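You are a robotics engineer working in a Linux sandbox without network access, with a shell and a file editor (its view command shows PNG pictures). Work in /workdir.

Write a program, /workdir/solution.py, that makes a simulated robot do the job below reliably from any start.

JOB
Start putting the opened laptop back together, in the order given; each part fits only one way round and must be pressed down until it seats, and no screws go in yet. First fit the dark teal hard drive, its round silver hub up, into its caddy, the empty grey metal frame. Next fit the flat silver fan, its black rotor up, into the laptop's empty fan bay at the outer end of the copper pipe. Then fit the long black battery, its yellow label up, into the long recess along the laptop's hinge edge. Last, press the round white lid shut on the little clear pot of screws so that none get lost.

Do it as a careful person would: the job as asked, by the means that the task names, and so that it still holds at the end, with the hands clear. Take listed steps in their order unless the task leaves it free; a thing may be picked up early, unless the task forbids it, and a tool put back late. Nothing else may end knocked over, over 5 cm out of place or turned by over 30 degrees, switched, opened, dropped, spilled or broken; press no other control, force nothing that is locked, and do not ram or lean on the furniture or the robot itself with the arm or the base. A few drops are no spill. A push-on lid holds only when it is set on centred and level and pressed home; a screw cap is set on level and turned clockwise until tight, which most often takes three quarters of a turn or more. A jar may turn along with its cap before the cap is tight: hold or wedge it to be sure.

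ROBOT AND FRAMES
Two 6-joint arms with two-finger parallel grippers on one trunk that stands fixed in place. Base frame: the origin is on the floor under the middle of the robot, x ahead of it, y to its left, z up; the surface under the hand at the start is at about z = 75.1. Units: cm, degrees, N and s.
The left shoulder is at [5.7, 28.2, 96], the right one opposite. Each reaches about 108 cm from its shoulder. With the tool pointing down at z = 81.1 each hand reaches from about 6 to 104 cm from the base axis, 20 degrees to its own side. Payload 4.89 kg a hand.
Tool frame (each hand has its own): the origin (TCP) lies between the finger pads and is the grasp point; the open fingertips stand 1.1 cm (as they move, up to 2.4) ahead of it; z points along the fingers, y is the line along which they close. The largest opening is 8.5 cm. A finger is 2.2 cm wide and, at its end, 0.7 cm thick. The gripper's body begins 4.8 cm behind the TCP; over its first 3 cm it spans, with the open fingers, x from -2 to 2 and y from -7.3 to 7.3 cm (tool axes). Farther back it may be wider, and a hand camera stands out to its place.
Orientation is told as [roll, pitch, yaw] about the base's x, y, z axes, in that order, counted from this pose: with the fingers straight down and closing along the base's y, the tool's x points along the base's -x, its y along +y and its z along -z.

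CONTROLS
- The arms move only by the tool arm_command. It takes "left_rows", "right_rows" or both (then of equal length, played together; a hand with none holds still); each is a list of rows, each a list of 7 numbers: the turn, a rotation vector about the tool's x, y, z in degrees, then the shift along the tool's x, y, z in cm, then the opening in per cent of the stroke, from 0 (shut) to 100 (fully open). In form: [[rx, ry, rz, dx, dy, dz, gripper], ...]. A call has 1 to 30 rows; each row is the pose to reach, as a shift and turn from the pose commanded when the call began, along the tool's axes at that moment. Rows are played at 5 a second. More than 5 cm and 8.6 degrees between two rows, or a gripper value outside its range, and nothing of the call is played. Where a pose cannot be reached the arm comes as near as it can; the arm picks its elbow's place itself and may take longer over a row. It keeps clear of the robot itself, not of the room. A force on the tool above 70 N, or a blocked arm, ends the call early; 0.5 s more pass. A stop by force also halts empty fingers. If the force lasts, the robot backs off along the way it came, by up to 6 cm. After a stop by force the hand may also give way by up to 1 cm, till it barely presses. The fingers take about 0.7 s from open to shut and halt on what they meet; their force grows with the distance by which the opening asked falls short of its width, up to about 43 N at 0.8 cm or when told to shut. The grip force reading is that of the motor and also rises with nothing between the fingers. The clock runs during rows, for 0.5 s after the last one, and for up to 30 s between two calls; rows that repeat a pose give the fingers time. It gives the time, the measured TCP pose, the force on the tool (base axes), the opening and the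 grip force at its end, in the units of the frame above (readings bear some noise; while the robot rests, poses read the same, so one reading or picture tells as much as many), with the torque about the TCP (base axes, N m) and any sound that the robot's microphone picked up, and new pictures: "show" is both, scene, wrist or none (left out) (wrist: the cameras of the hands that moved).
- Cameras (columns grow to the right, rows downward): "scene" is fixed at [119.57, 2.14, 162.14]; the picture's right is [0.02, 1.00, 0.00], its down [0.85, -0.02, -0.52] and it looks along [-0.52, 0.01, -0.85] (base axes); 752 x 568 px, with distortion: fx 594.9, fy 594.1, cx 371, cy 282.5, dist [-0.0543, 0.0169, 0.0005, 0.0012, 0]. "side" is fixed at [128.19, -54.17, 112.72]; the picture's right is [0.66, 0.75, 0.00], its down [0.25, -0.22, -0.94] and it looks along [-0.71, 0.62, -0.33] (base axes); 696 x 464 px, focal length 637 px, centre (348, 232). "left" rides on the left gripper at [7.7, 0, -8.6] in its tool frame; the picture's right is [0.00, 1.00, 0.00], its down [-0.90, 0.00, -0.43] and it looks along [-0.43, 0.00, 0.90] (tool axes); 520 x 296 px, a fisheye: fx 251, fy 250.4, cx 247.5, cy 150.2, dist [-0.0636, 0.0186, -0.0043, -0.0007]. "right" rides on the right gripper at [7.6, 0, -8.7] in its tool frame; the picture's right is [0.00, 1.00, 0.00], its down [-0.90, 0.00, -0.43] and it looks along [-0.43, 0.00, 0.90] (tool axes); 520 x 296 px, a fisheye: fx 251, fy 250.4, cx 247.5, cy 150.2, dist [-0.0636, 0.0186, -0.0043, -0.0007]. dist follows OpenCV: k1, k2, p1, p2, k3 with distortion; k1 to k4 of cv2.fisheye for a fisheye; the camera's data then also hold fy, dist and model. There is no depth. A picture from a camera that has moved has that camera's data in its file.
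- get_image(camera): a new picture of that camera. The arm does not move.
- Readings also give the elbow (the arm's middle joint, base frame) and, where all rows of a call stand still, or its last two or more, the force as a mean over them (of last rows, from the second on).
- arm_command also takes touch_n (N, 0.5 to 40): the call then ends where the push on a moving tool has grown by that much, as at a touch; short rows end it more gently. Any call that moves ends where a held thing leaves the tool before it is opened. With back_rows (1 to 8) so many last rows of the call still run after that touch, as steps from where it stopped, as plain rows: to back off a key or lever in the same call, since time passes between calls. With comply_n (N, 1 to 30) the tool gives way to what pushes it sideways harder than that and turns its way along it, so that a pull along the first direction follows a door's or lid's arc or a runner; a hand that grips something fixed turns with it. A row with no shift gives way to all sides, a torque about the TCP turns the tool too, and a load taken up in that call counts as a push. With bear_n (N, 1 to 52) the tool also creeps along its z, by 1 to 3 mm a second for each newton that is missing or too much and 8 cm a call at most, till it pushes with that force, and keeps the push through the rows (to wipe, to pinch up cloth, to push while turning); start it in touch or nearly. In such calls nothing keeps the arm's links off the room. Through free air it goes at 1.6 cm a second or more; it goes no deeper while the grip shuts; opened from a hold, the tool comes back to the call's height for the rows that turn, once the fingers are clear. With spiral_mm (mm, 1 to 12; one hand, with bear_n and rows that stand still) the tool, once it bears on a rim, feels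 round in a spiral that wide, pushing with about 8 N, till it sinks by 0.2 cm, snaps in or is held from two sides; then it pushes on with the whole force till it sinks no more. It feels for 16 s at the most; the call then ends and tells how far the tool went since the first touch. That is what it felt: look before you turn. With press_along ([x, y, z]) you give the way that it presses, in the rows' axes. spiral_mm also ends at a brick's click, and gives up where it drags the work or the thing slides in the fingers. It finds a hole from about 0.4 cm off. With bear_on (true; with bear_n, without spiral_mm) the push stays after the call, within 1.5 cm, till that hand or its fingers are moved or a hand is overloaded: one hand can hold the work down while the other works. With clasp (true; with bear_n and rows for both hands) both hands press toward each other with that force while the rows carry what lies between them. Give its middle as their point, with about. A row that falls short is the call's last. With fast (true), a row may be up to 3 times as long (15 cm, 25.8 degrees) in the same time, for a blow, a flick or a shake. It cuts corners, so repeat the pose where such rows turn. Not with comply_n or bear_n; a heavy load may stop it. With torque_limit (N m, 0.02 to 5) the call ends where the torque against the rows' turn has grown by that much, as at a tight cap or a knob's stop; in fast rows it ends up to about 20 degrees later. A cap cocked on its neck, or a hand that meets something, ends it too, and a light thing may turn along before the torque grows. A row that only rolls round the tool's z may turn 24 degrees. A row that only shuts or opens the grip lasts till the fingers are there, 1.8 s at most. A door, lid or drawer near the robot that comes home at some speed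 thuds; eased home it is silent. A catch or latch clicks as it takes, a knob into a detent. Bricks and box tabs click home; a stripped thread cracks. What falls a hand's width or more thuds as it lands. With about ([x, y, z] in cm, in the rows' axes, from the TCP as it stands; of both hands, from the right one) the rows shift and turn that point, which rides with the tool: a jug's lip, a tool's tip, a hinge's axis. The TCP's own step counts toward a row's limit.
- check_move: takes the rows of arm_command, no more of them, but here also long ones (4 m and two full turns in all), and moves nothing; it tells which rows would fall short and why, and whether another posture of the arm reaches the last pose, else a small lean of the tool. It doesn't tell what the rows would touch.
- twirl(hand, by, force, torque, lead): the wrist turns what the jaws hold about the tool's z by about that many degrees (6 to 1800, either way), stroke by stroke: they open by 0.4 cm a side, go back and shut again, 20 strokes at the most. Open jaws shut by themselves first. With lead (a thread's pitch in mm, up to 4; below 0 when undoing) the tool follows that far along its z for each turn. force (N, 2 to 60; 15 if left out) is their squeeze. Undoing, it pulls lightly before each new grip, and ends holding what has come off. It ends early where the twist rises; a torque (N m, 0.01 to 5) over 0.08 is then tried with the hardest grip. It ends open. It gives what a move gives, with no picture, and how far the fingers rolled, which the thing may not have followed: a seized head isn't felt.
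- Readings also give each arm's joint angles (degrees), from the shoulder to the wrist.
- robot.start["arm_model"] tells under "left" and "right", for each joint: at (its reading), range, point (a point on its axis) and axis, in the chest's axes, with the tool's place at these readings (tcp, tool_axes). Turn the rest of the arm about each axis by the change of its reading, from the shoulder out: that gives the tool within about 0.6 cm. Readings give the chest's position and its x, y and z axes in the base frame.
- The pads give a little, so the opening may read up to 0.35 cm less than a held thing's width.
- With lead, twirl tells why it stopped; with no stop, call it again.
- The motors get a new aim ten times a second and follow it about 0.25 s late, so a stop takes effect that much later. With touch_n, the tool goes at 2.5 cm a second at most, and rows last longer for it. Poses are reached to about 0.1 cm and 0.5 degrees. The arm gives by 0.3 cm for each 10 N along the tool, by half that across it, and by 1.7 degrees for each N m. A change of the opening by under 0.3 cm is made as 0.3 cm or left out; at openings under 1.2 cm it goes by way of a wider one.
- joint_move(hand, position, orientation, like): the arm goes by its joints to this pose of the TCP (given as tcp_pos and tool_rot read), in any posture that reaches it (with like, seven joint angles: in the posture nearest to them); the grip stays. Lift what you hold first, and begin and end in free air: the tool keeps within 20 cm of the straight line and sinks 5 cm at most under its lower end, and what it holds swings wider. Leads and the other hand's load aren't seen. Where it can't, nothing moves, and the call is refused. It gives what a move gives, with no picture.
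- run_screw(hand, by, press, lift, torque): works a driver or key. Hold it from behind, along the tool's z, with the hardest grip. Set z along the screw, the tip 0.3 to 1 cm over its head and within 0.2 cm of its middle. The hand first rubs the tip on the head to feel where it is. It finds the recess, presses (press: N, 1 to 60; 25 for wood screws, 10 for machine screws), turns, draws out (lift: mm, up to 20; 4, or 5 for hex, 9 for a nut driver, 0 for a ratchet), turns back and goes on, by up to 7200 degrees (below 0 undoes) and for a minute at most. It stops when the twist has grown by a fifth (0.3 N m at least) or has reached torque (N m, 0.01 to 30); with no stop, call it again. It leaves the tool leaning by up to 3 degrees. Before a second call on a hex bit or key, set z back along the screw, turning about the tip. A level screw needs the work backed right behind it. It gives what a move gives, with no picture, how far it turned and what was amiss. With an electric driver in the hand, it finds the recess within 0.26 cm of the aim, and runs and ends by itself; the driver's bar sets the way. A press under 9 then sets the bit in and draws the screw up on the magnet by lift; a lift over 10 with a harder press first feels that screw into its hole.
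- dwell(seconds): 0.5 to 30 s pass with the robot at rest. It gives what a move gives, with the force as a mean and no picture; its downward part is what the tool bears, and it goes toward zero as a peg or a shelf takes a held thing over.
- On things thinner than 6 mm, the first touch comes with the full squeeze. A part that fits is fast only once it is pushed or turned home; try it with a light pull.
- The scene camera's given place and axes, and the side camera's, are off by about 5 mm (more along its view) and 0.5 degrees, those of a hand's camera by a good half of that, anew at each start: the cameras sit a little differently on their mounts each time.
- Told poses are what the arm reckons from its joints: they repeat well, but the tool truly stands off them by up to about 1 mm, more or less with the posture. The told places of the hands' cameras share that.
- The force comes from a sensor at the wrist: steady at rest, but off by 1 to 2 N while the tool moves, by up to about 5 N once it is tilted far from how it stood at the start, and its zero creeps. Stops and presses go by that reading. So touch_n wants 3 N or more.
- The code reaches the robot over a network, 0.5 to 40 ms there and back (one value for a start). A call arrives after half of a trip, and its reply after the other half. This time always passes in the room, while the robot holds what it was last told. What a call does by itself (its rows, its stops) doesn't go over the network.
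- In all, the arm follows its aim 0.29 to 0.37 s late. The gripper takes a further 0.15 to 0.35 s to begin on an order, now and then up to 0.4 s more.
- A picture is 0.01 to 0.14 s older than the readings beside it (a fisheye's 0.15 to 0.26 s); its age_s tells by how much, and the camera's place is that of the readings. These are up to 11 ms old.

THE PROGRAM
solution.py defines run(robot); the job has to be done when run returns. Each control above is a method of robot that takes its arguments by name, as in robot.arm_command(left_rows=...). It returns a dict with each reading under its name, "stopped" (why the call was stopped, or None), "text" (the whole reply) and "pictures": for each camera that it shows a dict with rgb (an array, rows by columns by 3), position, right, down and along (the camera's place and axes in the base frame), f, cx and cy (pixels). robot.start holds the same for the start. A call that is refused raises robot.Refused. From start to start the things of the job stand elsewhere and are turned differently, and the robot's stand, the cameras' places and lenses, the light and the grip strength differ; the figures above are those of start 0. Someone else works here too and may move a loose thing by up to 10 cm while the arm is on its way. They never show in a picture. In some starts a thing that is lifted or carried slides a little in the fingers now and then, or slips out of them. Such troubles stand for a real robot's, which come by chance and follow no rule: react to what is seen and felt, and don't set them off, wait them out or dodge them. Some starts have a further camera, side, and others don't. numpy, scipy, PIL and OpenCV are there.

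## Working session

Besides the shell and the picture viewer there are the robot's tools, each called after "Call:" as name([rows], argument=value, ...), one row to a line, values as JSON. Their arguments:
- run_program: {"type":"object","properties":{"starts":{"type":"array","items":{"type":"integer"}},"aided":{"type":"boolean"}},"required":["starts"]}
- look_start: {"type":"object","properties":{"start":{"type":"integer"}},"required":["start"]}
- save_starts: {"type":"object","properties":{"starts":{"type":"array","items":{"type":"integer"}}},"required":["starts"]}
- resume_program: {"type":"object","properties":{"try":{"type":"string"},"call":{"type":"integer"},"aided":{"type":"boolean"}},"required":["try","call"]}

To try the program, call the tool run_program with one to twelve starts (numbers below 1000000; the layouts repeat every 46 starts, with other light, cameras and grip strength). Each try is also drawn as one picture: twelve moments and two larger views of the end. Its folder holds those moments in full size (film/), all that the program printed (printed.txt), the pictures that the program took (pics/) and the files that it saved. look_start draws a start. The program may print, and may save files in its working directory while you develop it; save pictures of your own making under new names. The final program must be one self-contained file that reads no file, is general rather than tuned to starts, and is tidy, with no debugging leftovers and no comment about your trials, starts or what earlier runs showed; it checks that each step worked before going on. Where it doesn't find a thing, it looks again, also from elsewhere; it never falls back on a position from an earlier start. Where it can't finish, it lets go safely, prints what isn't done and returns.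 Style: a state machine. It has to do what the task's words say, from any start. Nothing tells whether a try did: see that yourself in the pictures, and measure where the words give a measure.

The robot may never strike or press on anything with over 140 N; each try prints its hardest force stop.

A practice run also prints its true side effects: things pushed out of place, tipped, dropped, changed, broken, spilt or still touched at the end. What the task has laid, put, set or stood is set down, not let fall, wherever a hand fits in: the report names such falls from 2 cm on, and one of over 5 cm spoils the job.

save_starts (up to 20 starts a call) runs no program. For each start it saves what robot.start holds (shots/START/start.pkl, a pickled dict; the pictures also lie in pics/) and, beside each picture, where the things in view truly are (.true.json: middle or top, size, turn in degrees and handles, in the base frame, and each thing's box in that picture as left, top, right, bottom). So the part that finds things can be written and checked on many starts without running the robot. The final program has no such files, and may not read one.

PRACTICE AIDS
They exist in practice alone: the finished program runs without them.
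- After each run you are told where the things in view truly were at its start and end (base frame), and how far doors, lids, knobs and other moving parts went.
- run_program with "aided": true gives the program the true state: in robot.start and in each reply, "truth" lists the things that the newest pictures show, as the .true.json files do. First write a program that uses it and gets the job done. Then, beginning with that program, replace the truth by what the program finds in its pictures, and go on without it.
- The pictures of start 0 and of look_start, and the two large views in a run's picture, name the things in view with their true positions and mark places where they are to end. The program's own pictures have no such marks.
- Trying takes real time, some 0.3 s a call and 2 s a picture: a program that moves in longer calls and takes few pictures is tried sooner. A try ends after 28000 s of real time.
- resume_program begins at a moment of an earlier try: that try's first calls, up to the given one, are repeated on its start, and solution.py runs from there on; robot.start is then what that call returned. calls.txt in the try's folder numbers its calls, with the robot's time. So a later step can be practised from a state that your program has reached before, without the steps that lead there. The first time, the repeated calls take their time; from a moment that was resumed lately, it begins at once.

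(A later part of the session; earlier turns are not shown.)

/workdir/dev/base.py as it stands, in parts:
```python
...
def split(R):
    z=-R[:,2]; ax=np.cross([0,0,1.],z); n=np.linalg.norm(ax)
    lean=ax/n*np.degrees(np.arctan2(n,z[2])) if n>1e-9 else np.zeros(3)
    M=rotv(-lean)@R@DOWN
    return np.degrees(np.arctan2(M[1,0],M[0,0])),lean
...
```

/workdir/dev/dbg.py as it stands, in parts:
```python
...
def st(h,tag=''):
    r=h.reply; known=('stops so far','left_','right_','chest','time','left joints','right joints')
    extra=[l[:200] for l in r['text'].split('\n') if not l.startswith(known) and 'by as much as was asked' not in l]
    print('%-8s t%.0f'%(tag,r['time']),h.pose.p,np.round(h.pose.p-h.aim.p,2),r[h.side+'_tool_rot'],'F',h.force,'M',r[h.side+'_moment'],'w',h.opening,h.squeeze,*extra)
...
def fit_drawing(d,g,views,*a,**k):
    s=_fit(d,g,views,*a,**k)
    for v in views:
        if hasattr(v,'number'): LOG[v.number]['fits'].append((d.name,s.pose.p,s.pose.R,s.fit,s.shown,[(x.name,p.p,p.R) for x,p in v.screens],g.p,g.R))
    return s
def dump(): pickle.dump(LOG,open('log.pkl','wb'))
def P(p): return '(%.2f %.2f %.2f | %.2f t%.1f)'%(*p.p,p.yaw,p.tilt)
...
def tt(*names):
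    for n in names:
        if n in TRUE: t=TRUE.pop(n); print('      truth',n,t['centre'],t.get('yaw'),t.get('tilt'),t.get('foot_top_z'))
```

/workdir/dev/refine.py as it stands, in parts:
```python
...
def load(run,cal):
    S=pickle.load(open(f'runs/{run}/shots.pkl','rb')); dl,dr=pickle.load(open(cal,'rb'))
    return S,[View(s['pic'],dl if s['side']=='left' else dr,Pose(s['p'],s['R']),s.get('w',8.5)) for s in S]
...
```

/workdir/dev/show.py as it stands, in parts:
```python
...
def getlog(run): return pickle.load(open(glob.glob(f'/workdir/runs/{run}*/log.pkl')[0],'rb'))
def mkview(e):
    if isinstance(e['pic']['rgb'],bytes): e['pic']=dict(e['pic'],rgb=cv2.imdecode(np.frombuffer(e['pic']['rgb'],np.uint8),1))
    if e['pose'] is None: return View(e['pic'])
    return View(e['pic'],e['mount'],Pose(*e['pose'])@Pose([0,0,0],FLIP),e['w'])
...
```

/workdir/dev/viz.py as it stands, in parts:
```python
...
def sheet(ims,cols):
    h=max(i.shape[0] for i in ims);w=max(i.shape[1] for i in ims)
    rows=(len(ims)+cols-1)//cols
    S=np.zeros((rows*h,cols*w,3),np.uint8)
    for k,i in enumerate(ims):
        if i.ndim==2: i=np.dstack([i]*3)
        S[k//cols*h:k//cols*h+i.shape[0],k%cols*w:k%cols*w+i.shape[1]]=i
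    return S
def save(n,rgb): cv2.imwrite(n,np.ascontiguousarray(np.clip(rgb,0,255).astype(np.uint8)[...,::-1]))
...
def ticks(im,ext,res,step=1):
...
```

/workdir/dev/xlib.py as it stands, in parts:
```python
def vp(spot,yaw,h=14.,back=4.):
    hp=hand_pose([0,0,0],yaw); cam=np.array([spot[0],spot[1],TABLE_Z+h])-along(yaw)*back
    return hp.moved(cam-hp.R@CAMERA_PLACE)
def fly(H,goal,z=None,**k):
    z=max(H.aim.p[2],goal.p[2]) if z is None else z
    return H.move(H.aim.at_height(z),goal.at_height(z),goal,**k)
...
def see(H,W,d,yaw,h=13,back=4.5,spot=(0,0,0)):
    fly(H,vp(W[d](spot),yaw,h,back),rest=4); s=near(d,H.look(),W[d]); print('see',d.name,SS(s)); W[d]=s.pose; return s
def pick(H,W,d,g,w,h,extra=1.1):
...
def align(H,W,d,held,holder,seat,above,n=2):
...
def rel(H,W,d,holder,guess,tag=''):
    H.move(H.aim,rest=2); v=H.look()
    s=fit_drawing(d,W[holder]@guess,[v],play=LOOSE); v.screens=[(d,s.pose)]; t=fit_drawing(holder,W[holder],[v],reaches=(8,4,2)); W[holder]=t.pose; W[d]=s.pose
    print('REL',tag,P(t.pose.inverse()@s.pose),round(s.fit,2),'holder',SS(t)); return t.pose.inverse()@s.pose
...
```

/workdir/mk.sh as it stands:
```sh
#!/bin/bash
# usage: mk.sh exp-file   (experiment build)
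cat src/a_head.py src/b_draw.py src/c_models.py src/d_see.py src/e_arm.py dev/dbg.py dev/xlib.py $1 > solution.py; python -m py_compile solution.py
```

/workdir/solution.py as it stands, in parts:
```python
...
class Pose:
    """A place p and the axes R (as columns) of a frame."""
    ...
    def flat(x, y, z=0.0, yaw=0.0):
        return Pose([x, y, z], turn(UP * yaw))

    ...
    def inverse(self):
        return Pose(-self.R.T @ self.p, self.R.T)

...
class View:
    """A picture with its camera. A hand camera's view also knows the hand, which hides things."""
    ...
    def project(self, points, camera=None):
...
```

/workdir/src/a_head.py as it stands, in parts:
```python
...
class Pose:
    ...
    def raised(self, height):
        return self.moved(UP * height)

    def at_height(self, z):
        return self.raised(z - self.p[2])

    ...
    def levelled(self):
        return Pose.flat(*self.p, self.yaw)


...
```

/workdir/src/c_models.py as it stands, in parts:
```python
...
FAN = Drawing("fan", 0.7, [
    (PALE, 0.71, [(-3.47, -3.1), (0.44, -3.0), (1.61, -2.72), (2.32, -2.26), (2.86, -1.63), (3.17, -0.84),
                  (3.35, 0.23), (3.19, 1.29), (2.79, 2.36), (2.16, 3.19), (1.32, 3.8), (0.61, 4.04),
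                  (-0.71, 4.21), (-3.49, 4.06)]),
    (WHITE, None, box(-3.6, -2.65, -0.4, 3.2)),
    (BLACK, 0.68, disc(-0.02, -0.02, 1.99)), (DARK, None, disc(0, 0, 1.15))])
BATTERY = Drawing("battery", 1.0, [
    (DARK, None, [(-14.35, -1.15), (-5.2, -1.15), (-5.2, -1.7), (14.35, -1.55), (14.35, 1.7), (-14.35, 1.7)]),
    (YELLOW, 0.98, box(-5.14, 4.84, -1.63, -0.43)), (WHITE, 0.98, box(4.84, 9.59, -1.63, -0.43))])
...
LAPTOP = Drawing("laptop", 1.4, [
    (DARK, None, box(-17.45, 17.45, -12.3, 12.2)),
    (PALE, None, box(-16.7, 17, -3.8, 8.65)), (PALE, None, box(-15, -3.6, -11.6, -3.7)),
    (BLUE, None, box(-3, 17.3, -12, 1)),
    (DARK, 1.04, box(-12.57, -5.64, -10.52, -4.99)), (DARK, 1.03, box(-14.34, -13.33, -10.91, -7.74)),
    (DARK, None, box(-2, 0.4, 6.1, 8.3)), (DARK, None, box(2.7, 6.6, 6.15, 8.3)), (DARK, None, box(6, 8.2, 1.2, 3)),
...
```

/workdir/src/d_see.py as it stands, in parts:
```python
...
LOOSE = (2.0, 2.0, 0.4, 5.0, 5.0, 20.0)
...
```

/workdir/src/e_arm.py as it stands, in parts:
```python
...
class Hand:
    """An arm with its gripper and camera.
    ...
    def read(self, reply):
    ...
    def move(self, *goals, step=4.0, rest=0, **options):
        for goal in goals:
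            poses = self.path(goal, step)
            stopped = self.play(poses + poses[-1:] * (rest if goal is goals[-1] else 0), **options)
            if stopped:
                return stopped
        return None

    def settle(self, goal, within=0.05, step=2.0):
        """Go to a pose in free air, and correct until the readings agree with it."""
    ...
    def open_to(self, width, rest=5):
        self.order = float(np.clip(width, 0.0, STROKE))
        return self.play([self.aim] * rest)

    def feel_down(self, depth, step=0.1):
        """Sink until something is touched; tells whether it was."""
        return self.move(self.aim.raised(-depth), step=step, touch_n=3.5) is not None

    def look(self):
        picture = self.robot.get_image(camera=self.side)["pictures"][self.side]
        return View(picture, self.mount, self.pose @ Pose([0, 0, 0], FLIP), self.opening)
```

View /workdir/tmp/a.png

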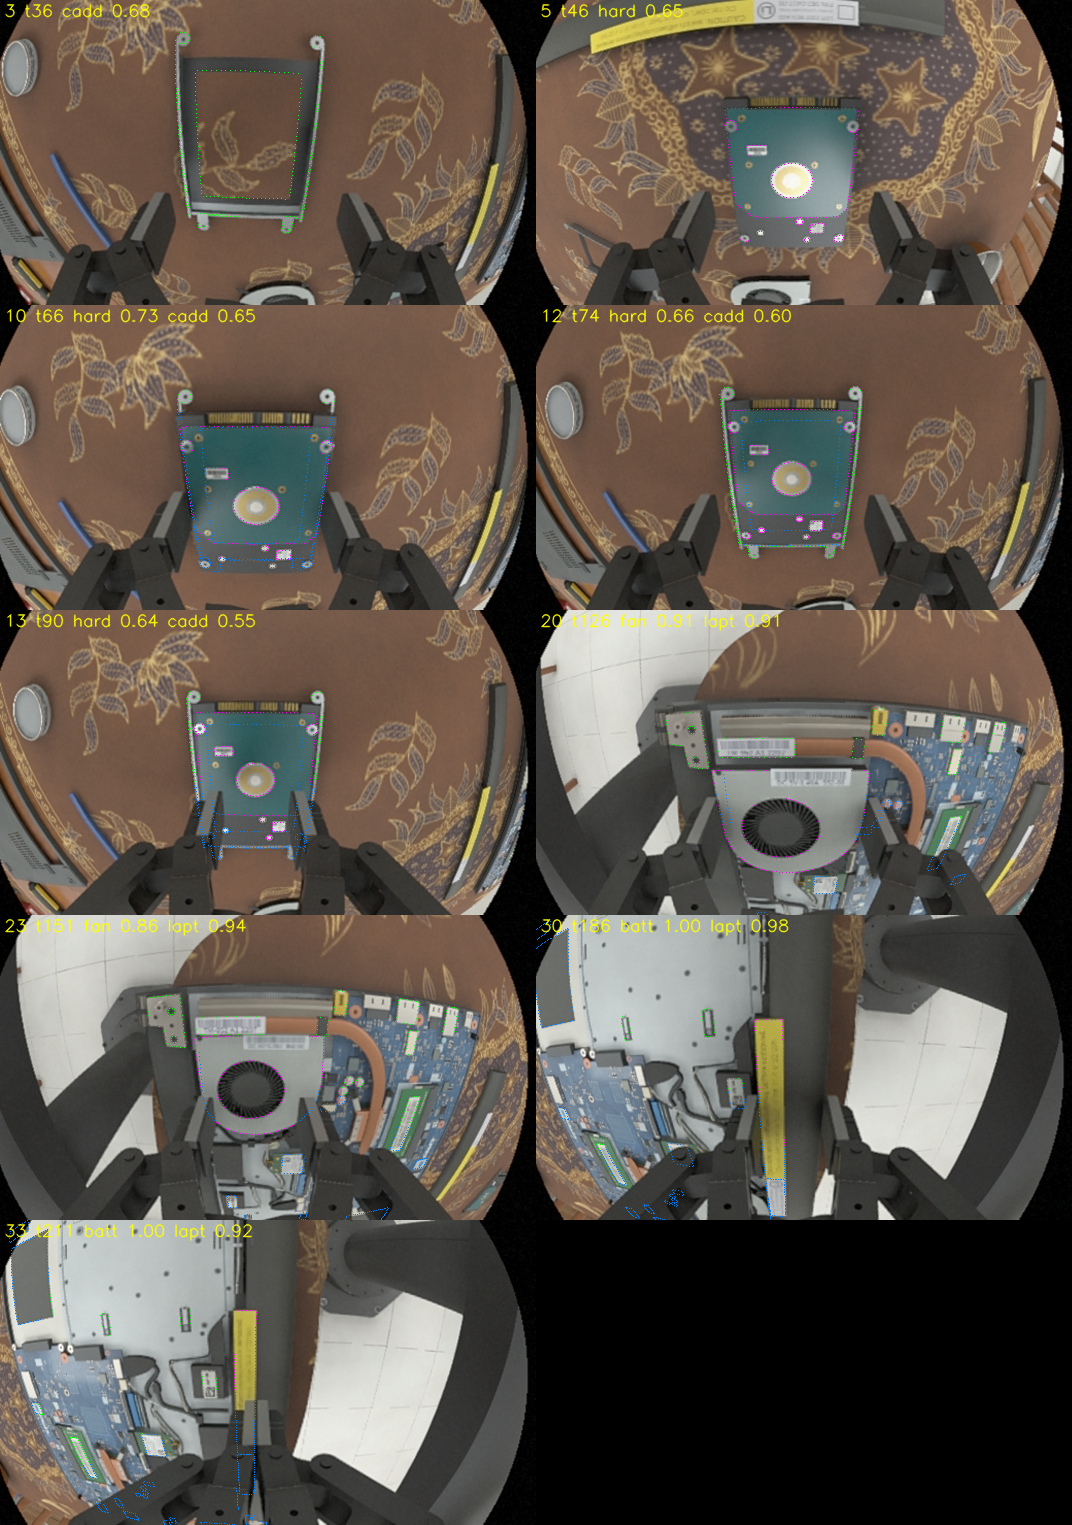

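```bash
cd /workdir
cat > tmp/t.py <<'EOF'
exec(open('/workdir/dev/show.py').read().split("if __name__")[0])
def orth(v,pose,z,ext,res=.02):
    xs=np.arange(ext[0],ext[1],res)+res/2; ys=np.arange(ext[3],ext[2],-res)-res/2
    X,Y=np.meshgrid(xs,ys); P=pose(np.dstack([X,Y,np.full_like(X,z)]))
    px=v.project(P).astype(np.float32)
    return viz.ticks(viz.gam(cv2.remap(v.rgb,px,None,cv2.INTER_CUBIC),.6),ext,res)
S=pickle.load(open('runs/007_start8/shots.pkl','rb')); dl,dr=pickle.load(open('tmp/cal8.pkl','rb'))
V=[View(s['pic'],dl,Pose(s['p'],s['R']),8.5) for s in S]
lap=Pose.flat(44.63,13.33,75.1,91.1)
for i in range(19,38): print(i,np.round(lap.inverse()(V[i].camera.p),1))
L=getlog('011')
ext=(5,18,-1,13)
ims=[orth(V[i],lap,1.3,ext,.025) for i in (19,22,26,27)]+[orth(mkview(L[i]),Pose.flat(44.67,13.33,75.1,91.2),1.75,ext,.025) for i in (22,)]+[orth(mkview(L[14]),Pose.flat(86.02,15.93,75.1,-90.2)@Pose.flat(11.25,5.5,0,180).inverse(),.4,ext,.025)]
viz.save('tmp/a.png',viz.sheet(ims,3))
EOF
python tmp/t.py
```

```text
19 [13.3 14.8 14.9]
20 [ 4.3 15.  14.8]
21 [-3.8 15.1 14.9]
22 [-12.7  15.3  14.9]
23 [-7.8  4.5 14.8]
24 [ 0.2  4.4 14.8]
25 [ 9.2  4.2 14.9]
26 [ 9.3  0.1 14.9]
27 [ 6.1  4.9 14.9]
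28 [11.1  9.8 14.8]
29 [16.1  4.7 14.8]
30 [13.5  0.3 14.8]
31 [-1.8 10.   8.9]
32 [ 2.1 10.   8.8]
33 [-9.   2.2 17.8]
34 [-15.1  -3.7  17.8]
35 [ 9.   1.8 17.8]
36 [ 3.  -4.1 17.9]
37 [ 0.   8.  29.9]
```

View /workdir/tmp/a.png

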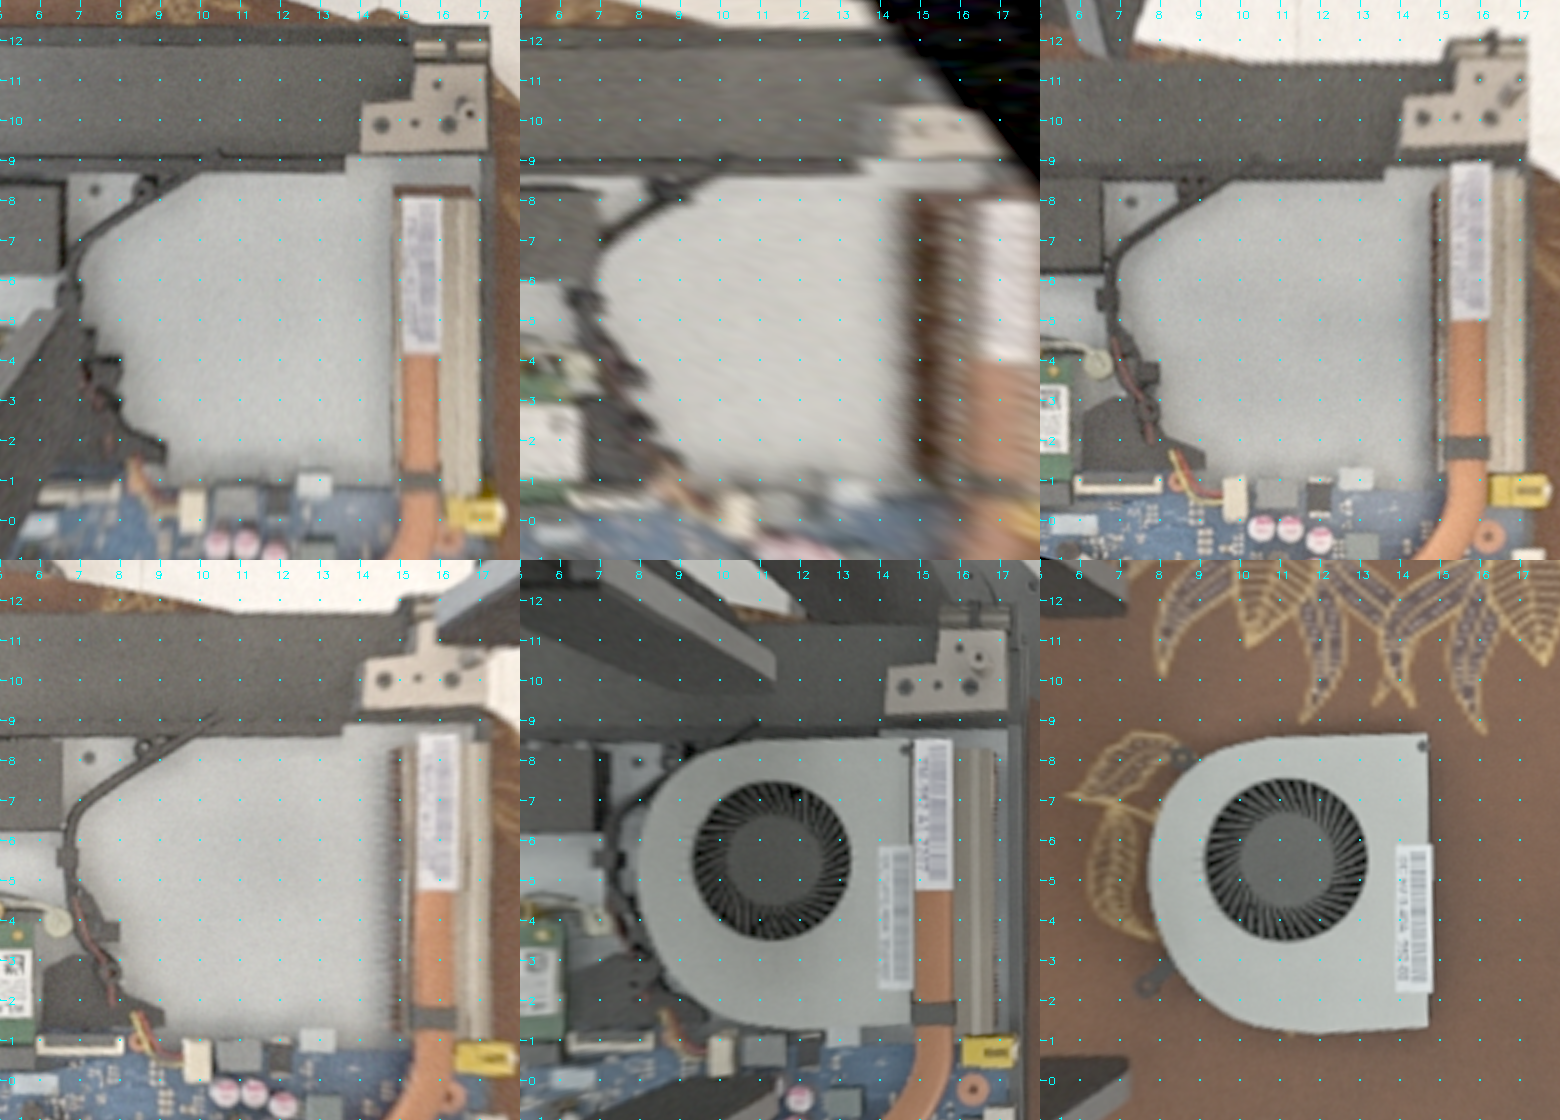

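```bash
cd /workdir && sed -n '78,96p;125,140p' runs/011_start32/calls.txt | cut -c1-150
```

```text
78 114.5 s get_image
79 116.6 s arm_command
80 116.6 s get_image
81 117.4 s arm_command
82 121.3 s arm_command
83 122.7 s arm_command
84 122.8 s get_image
85 124.4 s arm_command
86 124.5 s get_image
87 126.1 s arm_command
88 126.2 s get_image
89 129.7 s arm_command
90 131.0 s arm_command
91 131.0 s get_image
92 133.1 s arm_command
93 134.3 s arm_command
94 135.5 s arm_command
95 135.6 s get_image
96 137.0 s arm_command
125 178.3 s arm_command
126 180.9 s arm_command
127 182.3 s arm_command
128 182.4 s get_image
129 184.0 s arm_command
130 184.1 s get_image
131 185.7 s arm_command
132 185.7 s get_image
133 189.3 s arm_command
134 190.6 s arm_command
135 190.6 s get_image
136 192.4 s arm_command
137 193.7 s arm_command
138 194.9 s arm_command
139 195.0 s get_image
140 196.4 s arm_command
```

```bash
cd /workdir && cat > dev/x2.py <<'EOF'

def run(robot):
  try:
    L=Hand(robot,'left'); L.order=6.24; L.mount=np.array([-0.061,-0.004,-0.456,-0.254,0.03,-0.125])
    W={LAPTOP:Pose.flat(44.66,13.33,75.1,91.15)}; held=Pose.flat(.8,-.55,-1.79,0)
    L.move(L.aim,rest=2)
    for x,y in ((11.0,5.7),(10.9,5.4),(11.0,5.1),(10.6,5.6),(10.6,5.2),(11.3,5.8),(11.3,5.1),(10.8,5.9)):
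        G=((W[LAPTOP]@Pose.flat(x,y,1.05,180))@held.inverse()).levelled()
        L.move(L.aim.at_height(G.p[2]+1.1),step=1); L.move(G.raised(1.1),step=1,rest=3); L.feel_down(1.4); st(L,'touch')
        A=L.aim; L.move(A.raised(-.5),step=.1,rest=2); st(L,'push')
        r=rel(L,W,FAN,LAPTOP,W[LAPTOP].inverse()@L.pose@held,'%.1f %.1f'%(x,y))
        held=(L.pose.inverse()@W[FAN]).levelled(); print('   held',P(held))
        if L.snapped: break
    L.move(A,rest=2); L.open_to(7.8); st(L,'open'); L.move(L.aim.raised(2.5),step=1); r=rel(L,W,FAN,LAPTOP,r,'free'); tt('laptop fan','fan rotor')
  finally: dump()
EOF
./mk.sh dev/x2.py
```

```text
(no output)
```

Call:
resume_program(try="011_start32", call=87, aided=true)

```text
start 32: the program ran to its end; ended at 141 s after 12 calls; force stops 0; side effects: none; picture: runs/012_start32/film.png
truly, at the start (base frame, cm): drive caddy middle [84.8, -0.1, 75.4], turned 73.0 degrees; opened laptop middle [44.6, 13.3, 76.5], turned -89.0 degrees; screw pot middle [55.3, -9.0, 76.1], turned -90.0 degrees; 4 GB memory module middle [50.9, 21.2, 76.6], turned -89.0 degrees; copper heat sink middle [42.3, 24.5, 76.6], turned -89.0 degrees; screw pot lid middle [52.0, -18.0, 75.4], turned -90.0 degrees; wireless card middle [41.8, 18.1, 76.7], turned -89.0 degrees; solid state drive middle [70.5, -33.0, 75.4], turned -98.0 degrees; toothbrush middle [49.9, -8.3, 75.8], turned 23.0 degrees; laptop screen lid middle [44.7, 13.3, 75.3], turned to -0.0 degrees (shut 0.0, open 130.0); laptop battery middle [63.6, 11.4, 75.5], turned -90.0 degrees; hard drive middle [74.0, 18.0, 75.4], turned 0.0 degrees; 8 GB memory module middle [77.0, -40.0, 75.2], turned -78.0 degrees; steel parts dish middle [85.0, 33.0,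 76.6], turned -90.0 degrees; fan rotor middle [86.0, 16.0, 75.4], turned to 0.0 degrees (shut 0.0, open 360.0); laptop charging plug middle [91.5, -28.9, 75.5], turned 0.0 degrees
truly, at the end (base frame, cm): drive caddy middle [84.9, -0.1, 75.4], turned 73.0 degrees; opened laptop middle [44.6, 13.3, 76.5], turned -89.0 degrees; screw pot middle [55.3, -9.0, 76.1], turned -90.0 degrees; laptop fan middle [39.3, 24.1, 76.5], turned -89.0 degrees; fan rotor middle [38.7, 24.3, 76.5], turned to -0.0 degrees (shut 0.0, open 360.0); copper heat sink middle [42.3, 24.5, 76.6], turned -89.0 degrees; wireless card middle [41.8, 18.1, 76.7], turned -89.0 degrees; heat sink screw middle [48.2, 24.4, 76.7], turned -89.0 degrees; 4 GB memory module middle [50.9, 21.2, 76.6], turned -89.0 degrees; laptop screen lid middle [44.7, 13.3, 75.3], turned to -0.0 degrees (shut 0.0, open 130.0); laptop battery middle [63.6, 11.4, 75.5], turned -90.0 degrees; toothbrush middle [49.9, -8.3, 75.8], turned 23.0 degrees; laptop charger cord middle [69.3, -72.2, 77.6]; solid state drive middle [70.5, -33.0, 75.4], turned -98.0 degrees; screw pot lid middle [52.0, -18.0, 75.4], turned -90.0 degrees; 8 GB memory module middle [77.0, -40.0, 75.2], turned -78.0 degrees
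truly, parts that move: laptop screen lid turns from 0 (shut) to 130 (open) degrees: -0 at the start, -0 to -0 on the way, -0 at the end; fan rotor turns from 0 (shut) to 360 (open) degrees: 0 at the start, 0 to 0.1 on the way, -0 at the end
touch    t132 [39.29 25.05 78.33] [0. 0. 0.] [0.2, -0.2, -89.2] F [-0.1  0.4 -0.9] M [-0.03, 0.01, 0.02] w 7.25 44.7
      >> 134.2 heard: snap
push     t134 [39.29 25.11 77.96] [0.   0.06 0.13] [0.1, -0.1, -89.1] F [-0.4  1.5  2.8] M [0.08, 0.08, 0.03] w 7.25 45.4 heard: snap
REL 11.0 5.7 (11.06 5.72 1.06 | 179.61 t0.5) 0.93 holder (44.69 13.34 75.10 | 91.26 t0.0) fit 0.93 shown 0.31
   held (0.83 -0.57 -1.80 | -0.03 t0.0)
      >> 136.7 heard: pop
open     t139 [39.19 25.   78.36] [-0.1  -0.05  0.03] [0.2, -0.2, -89.1] F [-0.1  1.5  0.5] M [-0.21, -0.02, 0.01] w 7.8 0.1
REL free (11.01 5.68 1.01 | 179.92 t0.5) 0.97 holder (44.65 13.29 75.10 | 91.17 t0.0) fit 0.91 shown 0.44
      truth laptop fan [39.3, 24.1, 76.5] -89.0 0 [76.1, 76.8]
      truth fan rotor [38.7, 24.3, 76.5] None None None
```

```bash
cd /workdir && cat > dev/x2.py <<'EOF'

def run(robot):
  try:
    L=Hand(robot,'left'); L.order=6.24; L.mount=np.array([-0.061,-0.004,-0.456,-0.254,0.03,-0.125])
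    W={LAPTOP:Pose.flat(44.66,13.33,75.1,91.15),BATTERY:Pose.flat(63.7,11.37,75.1,90)}; held=Pose.flat(.8,-.55,-1.79,0)
    L.move(L.aim,rest=2)
    G=((W[LAPTOP]@Pose.flat(11.,5.7,1.05,180))@held.inverse()).levelled()
    L.move(G.raised(1.1),step=1,rest=3)
    for z in np.arange(.7,-.11,-.1):
        L.move(G.raised(z),step=.1,rest=1); st(L,'z%.1f'%z)
        if L.snapped: break
    L.open_to(7.8); st(L,'open'); L.move(L.aim.raised(2.5),step=1); r=rel(L,W,FAN,LAPTOP,Pose.flat(11.,5.7,1.05,180),'free'); tt('laptop fan','fan rotor')
    L.order=8.5
    for yaw in (-90,0,90):
        fly(L,vp(W[FAN].p,yaw,15,3),rest=2); rel(L,W,FAN,LAPTOP,r,'view')
    see(L,W,BATTERY,90); L.snapped=False
    held=pick(L,W,BATTERY,Pose.flat(0,0),3.28,.2)
    held=align(L,W,BATTERY,held,LAPTOP,Pose.flat(-.2,10.55,1.05,0),1.3,n=0)
    for x,y in ((-.1,10.85),(-.4,10.6),(-.4,10.3),(-.1,10.25),(.2,10.4),(.2,10.75),(-.4,10.9),(-.1,11.15),(.2,11.05),(-.7,10.75),(-.7,10.45),(-.1,9.95),(.5,10.55),(-.4,10.),(.2,10.1),(-.4,11.2)):
        G=((W[LAPTOP]@Pose.flat(x,y,1.05,0))@held.inverse()).levelled()
        L.move(L.aim.at_height(G.p[2]+.9),step=1); L.move(G.raised(.9),step=1,rest=3); L.move(G.raised(-.3),step=.15,rest=2); st(L,'push')
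        r=rel(L,W,BATTERY,LAPTOP,W[LAPTOP].inverse()@L.pose@held,'%.1f %.1f'%(x,y))
        held=(L.pose.inverse()@W[BATTERY]).levelled(); print('   held',P(held))
        if L.snapped: break
    L.move(L.aim.raised(.3),rest=2); L.open_to(4.2); st(L,'open'); L.move(L.aim.raised(2.5),step=1); r=rel(L,W,BATTERY,LAPTOP,r,'free'); tt('laptop battery')
    L.order=8.5
    for yaw in (0,90,-90):
        fly(L,vp(W[BATTERY]([2,-3,0]),yaw,18,3),rest=2); rel(L,W,BATTERY,LAPTOP,r,'view')
  finally: dump()
EOF
./mk.sh dev/x2.py
```

```text
(no output)
```

Call:
resume_program(try="011_start32", call=87, aided=true)

```text
start 32: the program ran to its end; ended at 237 s after 86 calls; force stops 0; side effects: none; picture: runs/013_start32/film.png
truly, at the start (base frame, cm): drive caddy middle [84.8, -0.1, 75.4], turned 73.0 degrees; opened laptop middle [44.6, 13.3, 76.5], turned -89.0 degrees; screw pot middle [55.3, -9.0, 76.1], turned -90.0 degrees; 4 GB memory module middle [50.9, 21.2, 76.6], turned -89.0 degrees; copper heat sink middle [42.3, 24.5, 76.6], turned -89.0 degrees; screw pot lid middle [52.0, -18.0, 75.4], turned -90.0 degrees; wireless card middle [41.8, 18.1, 76.7], turned -89.0 degrees; solid state drive middle [70.5, -33.0, 75.4], turned -98.0 degrees; toothbrush middle [49.9, -8.3, 75.8], turned 23.0 degrees; laptop screen lid middle [44.7, 13.3, 75.3], turned to -0.0 degrees (shut 0.0, open 130.0); laptop battery middle [63.6, 11.4, 75.5], turned -90.0 degrees; hard drive middle [74.0, 18.0, 75.4], turned 0.0 degrees; 8 GB memory module middle [77.0, -40.0, 75.2], turned -78.0 degrees; steel parts dish middle [85.0, 33.0, 76.6], turned -90.0 degrees; fan rotor middle [86.0, 16.0, 75.4], turned to 0.0 degrees (shut 0.0, open 360.0);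 laptop charging plug middle [91.5, -28.9, 75.5], turned 0.0 degrees
truly, at the end (base frame, cm): drive caddy middle [84.9, -0.1, 75.4], turned 73.0 degrees; opened laptop middle [44.9, 13.5, 76.5], turned -89.0 degrees; screw pot middle [55.3, -9.0, 76.1], turned -90.0 degrees; laptop battery middle [34.3, 12.7, 76.6], turned -89.0 degrees; wireless card screw middle [40.6, 18.2, 76.6], turned -89.0 degrees; wireless card middle [42.1, 18.3, 76.7], turned -89.0 degrees; laptop screen lid middle [45.0, 13.5, 75.3], turned to -0.0 degrees (shut 0.0, open 130.0); heat sink screw middle [45.6, 19.4, 76.7], turned -89.0 degrees; fan rotor middle [38.9, 24.4, 76.8], turned to 0.0 degrees (shut 0.0, open 360.0); heat sink screw middle [48.5, 19.4, 76.7], turned -89.0 degrees; laptop fan middle [39.5, 24.3, 76.8], turned -89.0 degrees; heat sink screw middle [45.7, 24.5, 76.7], turned -89.0 degrees; 4 GB memory module middle [51.2, 21.4, 76.6], turned -89.0 degrees; copper heat sink middle [42.6, 24.7, 76.6], turned -89.0 degrees; heat sink screw middle [48.5, 24.6, 76.7], turned -89.0 degrees; toothbrush middle [49.9, -8.3, 75.8], turned 23.0 degrees
truly, parts that move: laptop screen lid turns from 0 (shut) to 130 (open) degrees: -0 at the start, -0 to -0 on the way, -0 at the end; fan rotor turns from 0 (shut) to 360 (open) degrees: 0 at the start, 0 to 0 on the way, 0 at the end
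0.97 holder (44.68 13.33 75.10 | 91.18 t0.0) fit 0.90 shown 0.62
REL view (10.95 5.76 1.35 | 179.42 t3.9) 0.99 holder (44.69 13.38 75.10 | 91.24 t0.0) fit 0.89 shown 0.48
see battery (63.72 11.36 75.10 | 89.96 t0.0) fit 1.00 shown 1.00
pre (63.74 11.40 75.10 | 89.93 t0.0) fit 1.00 shown 0.60
table    t176 [63.62 11.28 77.31] [0. 0. 0.] [0.0, 0.3, 90.0] F [0.1 0.5 0.7] M [-0.09, 0.01, 0.04] w 4.39 0.0
   table err 0.07 True
shut     t181 [63.72 11.46 77.69] [-0.02  0.06  0.04] [0.0, -0.1, 90.0] F [-0.4  0.   0. ] M [0.02, -0.04, 0.04] w 3.29 45.9
held0 (-0.09 -0.05 -2.59 | -0.17 t0.1) 1.0
lifted   t183 [63.78 11.48 81.08] [0.04 0.08 0.03] [0.0, -0.1, 90.0] F [ 0.1  0.3 -2.3] M [-0.03, 0.03, -0.01] w 3.29 45.7
held1 (-0.09 -0.01 -2.65 | -0.10 t0.8) 1.0
   fly None
hover    t188 [34.07 12.97 80.06] [-0.03 -0.06 -0.04] [-0.2, 0.1, 91.5] F [ 0.   0.7 -2.3] M [-0.08, 0.0, 0.03] w 3.29 45.6
align rel (-0.25 10.54 2.31 | 0.32 t0.5) held (-0.11 -0.03 -2.65 | -0.11 t0.6) 1.0 holder (44.65 13.30 75.10 | 91.07 t0.0) fit 0.96 shown 0.09
push     t193 [33.75 13.07 78.75] [ 0.01 -0.02  0.25] [-0.2, 0.0, 91.5] F [-0.3  1.1  6.7] M [0.12, 0.22, 0.02] w 3.29 45.8
REL -0.1 10.8 (-0.22 10.92 1.06 | 0.57 t0.8) 1.0 holder (44.71 13.31 75.10 | 90.85 t0.0) fit 0.93 shown 0.08
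   held (-0.14 -0.04 -2.59 | -0.08 t0.0)
push     t200 [34.07 12.81 78.9 ] [-0.01 -0.08  0.46] [0.1, 0.0, 91.0] F [-1.1  1.5  8.7] M [-0.03, 0.2, 0.0] w 3.29 45.5
REL -0.4 10.6 (-0.41 10.58 1.22 | -0.05 t0.5) 0.98 holder (44.69 13.30 75.10 | 90.96 t0.0) fit 0.94 shown 0.06
   held (-0.11 -0.05 -2.57 | -0.08 t0.0)
      >> 202.4 heard: snap
push     t207 [34.34 12.78 78.83] [-0.01 -0.06  0.41] [-0.1, 0.1, 91.1] F [-4.3  3.  10.3] M [-0.08, 0.2, 0.05] w 3.24 45.7
REL -0.4 10.3 (-0.63 10.66 1.12 | -0.02 t0.6) 0.98 holder (44.98 13.53 75.10 | 91.02 t0.0) fit 0.93 shown 0.06
   held (-0.07 0.01 -2.61 | -0.10 t0.0)
open     t212 [34.35 12.78 78.9 ] [ 0.   -0.06  0.18] [-0.2, 0.1, 91.1] F [0.1 0.5 1.7] M [-0.12, -0.11, 0.04] w 4.21 1.0
REL free (-0.67 10.64 1.12 | -0.09 t0.6) 0.98 holder (44.95 13.52 75.10 | 91.09 t0.0) fit 0.95 shown 0.11
      truth laptop battery [34.3, 12.7, 76.6] -89.0 0 [76.2, 77.1]
REL view (-0.63 10.63 1.09 | -0.08 t0.2) 1.0 holder (44.96 13.52 75.10 | 91.20 t0.0) fit 0.86 shown 0.53
REL view (-0.64 10.63 1.14 | -0.13 t0.5) 1.0 holder (44.98 13.51 75.10 | 91.19 t0.0) fit 0.82 shown 0.51
REL view (-0.60 10.66 1.13 | -0.09 t1.0) 1.0 holder (44.97 13.48 75.10 | 91.18 t0.0) fit 0.92 shown 0.30
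```

```bash
cd /workdir && cat runs/013_start32/printed.txt | cut -c1-190
```

```text
z0.7     t130 [39.25 24.98 78.66] [-0.02 -0.04  0.02] [0.2, -0.2, -89.2] F [-0.4  0.4  0.2] M [-0.04, -0.06, 0.0] w 7.25 45.4
z0.6     t132 [39.27 24.99 78.57] [-0.   -0.03  0.03] [0.2, -0.2, -89.2] F [0.  0.3 0. ] M [-0.03, -0.01, 0.01] w 7.25 45.8
z0.5     t133 [39.25 24.97 78.45] [-0.02 -0.05  0.01] [0.1, -0.2, -89.2] F [ 0.3  0.4 -0.3] M [-0.04, 0.04, 0.01] w 7.25 44.9
z0.4     t134 [39.26 24.97 78.43] [-0.01 -0.05  0.09] [0.0, -0.3, -89.2] F [0.3 1.2 2.6] M [-0.2, 0.11, 0.01] w 7.25 45.3
z0.3     t135 [39.26 24.99 78.35] [-0.01 -0.03  0.11] [0.0, -0.4, -89.2] F [0.2 1.3 3.8] M [-0.2, 0.14, 0.0] w 7.25 45.8
z0.2     t136 [39.27 24.98 78.27] [-0.   -0.04  0.13] [0.0, -0.4, -89.2] F [0.  1.7 4.1] M [-0.26, 0.13, 0.0] w 7.25 45.5
z0.1     t137 [39.27 24.98 78.16] [-0.   -0.04  0.12] [-0.1, -0.4, -89.2] F [-0.1  1.   4.3] M [-0.19, 0.05, 0.01] w 7.25 45.3
z0.0     t138 [39.26 24.98 78.13] [-0.01 -0.04  0.19] [0.0, -0.3, -89.2] F [-0.3  0.9  6.6] M [-0.14, 0.08, 0.01] w 7.25 45.6
z-0.1    t139 [39.26 24.98 78.13] [-0.01 -0.04  0.29] [0.0, -0.3, -89.2] F [-1.   1.5 10.4] M [-0.18, 0.1, 0.01] w 7.25 45.7
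open     t142 [39.25 24.97 78.14] [-0.02 -0.05  0.3 ] [0.1, -0.2, -89.2] F [0.1 0.7 0.5] M [-0.11, -0.01, 0.01] w 7.8 0.1
REL free (10.94 5.77 1.34 | 179.34 t4.2) 0.97 holder (44.66 13.34 75.10 | 91.20 t0.0) fit 0.92 shown 0.42
      truth laptop fan [39.2, 24.1, 76.8] -89.0 4 [76.1, 77.5]
      truth fan rotor [38.6, 24.2, 76.8] None None None
REL view (10.96 5.77 1.36 | 179.27 t4.5) 0.99 holder (44.69 13.33 75.10 | 91.24 t0.0) fit 0.94 shown 0.53
REL view (10.95 5.77 1.41 | 179.47 t4.2) 0.97 holder (44.68 13.33 75.10 | 91.18 t0.0) fit 0.90 shown 0.62
REL view (10.95 5.76 1.35 | 179.42 t3.9) 0.99 holder (44.69 13.38 75.10 | 91.24 t0.0) fit 0.89 shown 0.48
see battery (63.72 11.36 75.10 | 89.96 t0.0) fit 1.00 shown 1.00
pre (63.74 11.40 75.10 | 89.93 t0.0) fit 1.00 shown 0.60
table    t176 [63.62 11.28 77.31] [0. 0. 0.] [0.0, 0.3, 90.0] F [0.1 0.5 0.7] M [-0.09, 0.01, 0.04] w 4.39 0.0
   table err 0.07 True
shut     t181 [63.72 11.46 77.69] [-0.02  0.06  0.04] [0.0, -0.1, 90.0] F [-0.4  0.   0. ] M [0.02, -0.04, 0.04] w 3.29 45.9
held0 (-0.09 -0.05 -2.59 | -0.17 t0.1) 1.0
lifted   t183 [63.78 11.48 81.08] [0.04 0.08 0.03] [0.0, -0.1, 90.0] F [ 0.1  0.3 -2.3] M [-0.03, 0.03, -0.01] w 3.29 45.7
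held1 (-0.09 -0.01 -2.65 | -0.10 t0.8) 1.0
   fly None
hover    t188 [34.07 12.97 80.06] [-0.03 -0.06 -0.04] [-0.2, 0.1, 91.5] F [ 0.   0.7 -2.3] M [-0.08, 0.0, 0.03] w 3.29 45.6
align rel (-0.25 10.54 2.31 | 0.32 t0.5) held (-0.11 -0.03 -2.65 | -0.11 t0.6) 1.0 holder (44.65 13.30 75.10 | 91.07 t0.0) fit 0.96 shown 0.09
push     t193 [33.75 13.07 78.75] [ 0.01 -0.02  0.25] [-0.2, 0.0, 91.5] F [-0.3  1.1  6.7] M [0.12, 0.22, 0.02] w 3.29 45.8
REL -0.1 10.8 (-0.22 10.92 1.06 | 0.57 t0.8) 1.0 holder (44.71 13.31 75.10 | 90.85 t0.0) fit 0.93 shown 0.08
   held (-0.14 -0.04 -2.59 | -0.08 t0.0)
push     t200 [34.07 12.81 78.9 ] [-0.01 -0.08  0.46] [0.1, 0.0, 91.0] F [-1.1  1.5  8.7] M [-0.03, 0.2, 0.0] w 3.29 45.5
REL -0.4 10.6 (-0.41 10.58 1.22 | -0.05 t0.5) 0.98 holder (44.69 13.30 75.10 | 90.96 t0.0) fit 0.94 shown 0.06
   held (-0.11 -0.05 -2.57 | -0.08 t0.0)
      >> 202.4 heard: snap
push     t207 [34.34 12.78 78.83] [-0.01 -0.06  0.41] [-0.1, 0.1, 91.1] F [-4.3  3.  10.3] M [-0.08, 0.2, 0.05] w 3.24 45.7
REL -0.4 10.3 (-0.63 10.66 1.12 | -0.02 t0.6) 0.98 holder (44.98 13.53 75.10 | 91.02 t0.0) fit 0.93 shown 0.06
   held (-0.07 0.01 -2.61 | -0.10 t0.0)
open     t212 [34.35 12.78 78.9 ] [ 0.   -0.06  0.18] [-0.2, 0.1, 91.1] F [0.1 0.5 1.7] M [-0.12, -0.11, 0.04] w 4.21 1.0
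REL free (-0.67 10.64 1.12 | -0.09 t0.6) 0.98 holder (44.95 13.52 75.10 | 91.09 t0.0) fit 0.95 shown 0.11
      truth laptop battery [34.3, 12.7, 76.6] -89.0 0 [76.2, 77.1]
REL view (-0.63 10.63 1.09 | -0.08 t0.2) 1.0 holder (44.96 13.52 75.10 | 91.20 t0.0) fit 0.86 shown 0.53
REL view (-0.64 10.63 1.14 | -0.13 t0.5) 1.0 holder (44.98 13.51 75.10 | 91.19 t0.0) fit 0.82 shown 0.51
REL view (-0.60 10.66 1.13 | -0.09 t1.0) 1.0 holder (44.97 13.48 75.10 | 91.18 t0.0) fit 0.92 shown 0.30
```

```bash
cd /workdir
cat > dev/x2.py <<'EOF'

def run(robot):
  try:
    L=Hand(robot,'left'); L.order=6.24; L.mount=np.array([-0.061,-0.004,-0.456,-0.254,0.03,-0.125])
    W={LAPTOP:Pose.flat(44.66,13.33,75.1,91.17),BATTERY:Pose.flat(63.7,11.37,75.1,90)}; held=Pose.flat(.8,-.55,-1.79,0)
    L.move(L.aim,rest=2)
    def G(x,y,a=0): return ((W[LAPTOP]@Pose.flat(x,y,1.05,180+a))@held.inverse()).levelled()
    def where(): return P(W[LAPTOP].inverse()@L.pose@held)
    for k,(x,y,a) in enumerate(((11.15,5.65,0),(11.3,5.7,0),(11.15,5.5,0),(11.15,5.9,0),(11.15,5.35,0),(11.15,6.05,0),(11.15,5.7,2),(11.15,5.7,-2),(11.15,5.7,0))):
        L.snapped=False
        L.move(L.aim.at_height(G(x,y).p[2]+1.1),step=.3); L.move(G(x,y,a).raised(1.1),step=1,rest=3)
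        v=L.look(); s=fit_drawing(FAN,L.pose@held,[v],play=LOOSE); held=L.pose.inverse()@s.pose; v.screens=[(FAN,s.pose)]; W[LAPTOP]=fit_drawing(LAPTOP,W[LAPTOP],[v]).pose
        print('--- try',x,y,a,'held',P(held),'lap',P(W[LAPTOP])); held=held.levelled()
        L.settle(G(x,y,a).raised(1.))
        for z in (.45,.3,.15,.05,-.05,-.15,-.3):
            L.move(G(x,y,a).raised(z),step=.1,rest=1); print('   ',z,where(),L.force)
            if L.snapped: break
        rel(L,W,FAN,LAPTOP,W[LAPTOP].inverse()@L.pose@held,'down')
    L.open_to(7.8); st(L,'open'); L.move(L.aim.raised(2.5),step=1); r=rel(L,W,FAN,LAPTOP,Pose.flat(11.,5.7,1.05,180),'free'); tt('laptop fan','fan rotor')
    L.order=8.5
    for yaw in (-90,0,90):
        fly(L,vp(W[FAN].p,yaw,15,3),rest=2); rel(L,W,FAN,LAPTOP,r,'view')
  finally: dump()
EOF
./mk.sh dev/x2.py
```

```text
(no output)
```

Call:
resume_program(try="011_start32", call=87)

```text
start 32: the program ran to its end; ended at 305 s after 149 calls; force stops 0; side effects: none; picture: runs/014_start32/film.png
truly, at the start (base frame, cm): drive caddy middle [84.8, -0.1, 75.4], turned 73.0 degrees; opened laptop middle [44.6, 13.3, 76.5], turned -89.0 degrees; screw pot middle [55.3, -9.0, 76.1], turned -90.0 degrees; 4 GB memory module middle [50.9, 21.2, 76.6], turned -89.0 degrees; copper heat sink middle [42.3, 24.5, 76.6], turned -89.0 degrees; screw pot lid middle [52.0, -18.0, 75.4], turned -90.0 degrees; wireless card middle [41.8, 18.1, 76.7], turned -89.0 degrees; solid state drive middle [70.5, -33.0, 75.4], turned -98.0 degrees; toothbrush middle [49.9, -8.3, 75.8], turned 23.0 degrees; laptop screen lid middle [44.7, 13.3, 75.3], turned to -0.0 degrees (shut 0.0, open 130.0); laptop battery middle [63.6, 11.4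, 75.5], turned -90.0 degrees; hard drive middle [74.0, 18.0, 75.4], turned 0.0 degrees; 8 GB memory module middle [77.0, -40.0, 75.2], turned -78.0 degrees; steel parts dish middle [85.0, 33.0, 76.6], turned -90.0 degrees; fan rotor middle [86.0, 16.0, 75.4], turned to 0.0 degrees (shut 0.0, open 360.0); laptop charging plug middle [91.5, -28.9, 75.5], turned 0.0 degrees
truly, at the end (base frame, cm): drive caddy middle [84.9, -0.1, 75.4], turned 73.0 degrees; opened laptop middle [44.6, 13.3, 76.5], turned -89.0 degrees; screw pot middle [55.3, -9.0, 76.1], turned -90.0 degrees; copper heat sink middle [42.3, 24.4, 76.6], turned -89.0 degrees; laptop fan middle [39.1, 24.3, 76.5], turned -89.0 degrees; fan rotor middle [38.6, 24.4, 76.5], turned to -0.1 degrees (shut 0.0, open 360.0); heat sink screw middle [45.4, 24.3, 76.7], turned -89.0 degrees; heat sink screw middle [48.2, 24.4, 76.7], turned -89.0 degrees; wireless card screw middle [40.3, 18.0, 76.6], turned -89.0 degrees; wireless card middle [41.8, 18.0, 76.7], turned -89.0 degrees; heat sink screw middle [45.3, 19.1, 76.7], turned -89.0 degrees; heat sink screw middle [48.2, 19.2, 76.7], turned -89.0 degrees; 4 GB memory module middle [50.8, 21.2, 76.6], turned -89.0 degrees; laptop screen lid middle [44.7, 13.3, 75.3], turned to -0.0 degrees (shut 0.0, open 130.0); laptop battery middle [63.6, 11.4, 75.5], turned -90.0 degrees; toothbrush middle [49.9, -8.3, 75.8], turned 23.0 degrees
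truly, parts that move: laptop screen lid turns from 0 (shut) to 130 (open) degrees: -0 at the start, -0 to -0 on the way, -0 at the end; fan rotor turns from 0 (shut) to 360 (open) degrees: 0 at the start, -0.2 to 0 on the way, -0.1 at the end
 1.   9.3]
    -0.15 (11.19 6.06 1.30 | 179.80 t0.3) [-1.2  1.3  9.4]
    -0.3 (11.19 6.05 1.30 | 179.81 t0.4) [-2.9  1.3 15.2]
REL down (11.18 6.03 1.35 | 179.65 t5.4) 0.87 holder (44.62 13.29 75.10 | 91.10 t0.0) fit 0.79 shown 0.31
--- try 11.15 5.7 2 held (0.82 -0.58 -1.66 | -0.66 t5.3) lap (44.66 13.33 75.10 | 91.20 t0.0)
    0.45 (11.15 5.70 1.52 | -177.96 t0.2) [ 0.6  0.6 -0.4]
    0.3 (11.14 5.71 1.38 | -177.96 t0.2) [ 0.5  0.4 -0.1]
    0.15 (11.15 5.70 1.32 | -177.96 t0.1) [-0.6  0.3  2.9]
    0.05 (11.16 5.71 1.31 | -177.96 t0.2) [-1.1  0.6  5.8]
    -0.05 (11.14 5.72 1.22 | -177.96 t0.2) [-1.5 -0.2  6.7]
      >> 245.1 heard: snap
    -0.15 (11.17 5.78 1.14 | -178.06 t0.1) [-4.1  2.3  6.7]
REL down (11.20 5.77 1.10 | -178.21 t0.5) 0.93 holder (44.69 13.31 75.10 | 91.29 t0.0) fit 0.83 shown 0.31
      >> 248.1 heard: pop
--- try 11.15 5.7 -2 held (1.16 -0.58 -1.81 | -1.11 t0.9) lap (44.66 13.29 75.10 | 91.18 t0.0)
    0.45 (11.11 5.67 1.48 | 178.31 t0.5) [-0.1  0.  -0.5]
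    0.3 (11.10 5.68 1.39 | 178.31 t0.5) [-0.1  0.3  0. ]
    0.15 (11.13 5.70 1.26 | 178.31 t0.5) [-0.2  0.8 -0.1]
    0.05 (11.13 5.71 1.16 | 178.31 t0.5) [-0.6  0.9  0. ]
    -0.05 (11.13 5.70 1.09 | 178.31 t0.5) [-0.2  0.3  0.1]
      >> 263.5 heard: snap
    -0.15 (11.17 5.72 1.07 | 178.31 t0.4) [-1.4  2.9  3.1]
REL down (11.16 5.70 1.07 | 178.51 t0.3) 0.88 holder (44.65 13.27 75.10 | 91.24 t0.0) fit 0.88 shown 0.31
      >> 266.5 heard: pop
--- try 11.15 5.7 0 held (1.17 -0.59 -1.77 | -1.07 t1.0) lap (44.62 13.26 75.10 | 91.20 t0.0)
    0.45 (11.14 5.71 1.49 | 179.72 t0.3) [0.1 0.7 0. ]
    0.3 (11.16 5.75 1.36 | 179.72 t0.3) [0.1 0.6 0.1]
    0.15 (11.17 5.72 1.18 | 179.72 t0.3) [ 0.4  1.2 -0.1]
    0.05 (11.17 5.71 1.07 | 179.72 t0.2) [0.1 0.6 1.6]
      >> 280.5 heard: snap
    -0.05 (11.22 5.78 1.10 | 179.72 t0.1) [-2.9  2.5  4.5]
REL down (11.24 5.78 1.07 | 179.78 t0.2) 0.82 holder (44.62 13.27 75.10 | 91.26 t0.0) fit 0.84 shown 0.31
open     t284 [39.15 25.56 77.97] [-0.08  0.08  0.1 ] [0.0, -0.1, -88.0] F [0.4 0.6 0.2] M [-0.07, 0.06, 0.01] w 7.8 0.1
REL free (11.23 5.78 1.04 | 179.79 t0.2) 0.93 holder (44.63 13.26 75.10 | 91.20 t0.0) fit 0.85 shown 0.38
REL view (11.24 5.79 1.04 | 179.69 t0.6) 0.99 holder (44.65 13.27 75.10 | 91.30 t0.0) fit 0.93 shown 0.56
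REL view (11.25 5.78 1.06 | -179.60 t0.5) 0.94 holder (44.68 13.29 75.10 | 91.25 t0.0) fit 0.91 shown 0.61
REL view (11.25 5.77 1.01 | 179.79 t0.8) 0.99 holder (44.66 13.31 75.10 | 91.29 t0.0) fit 0.92 shown 0.49
```

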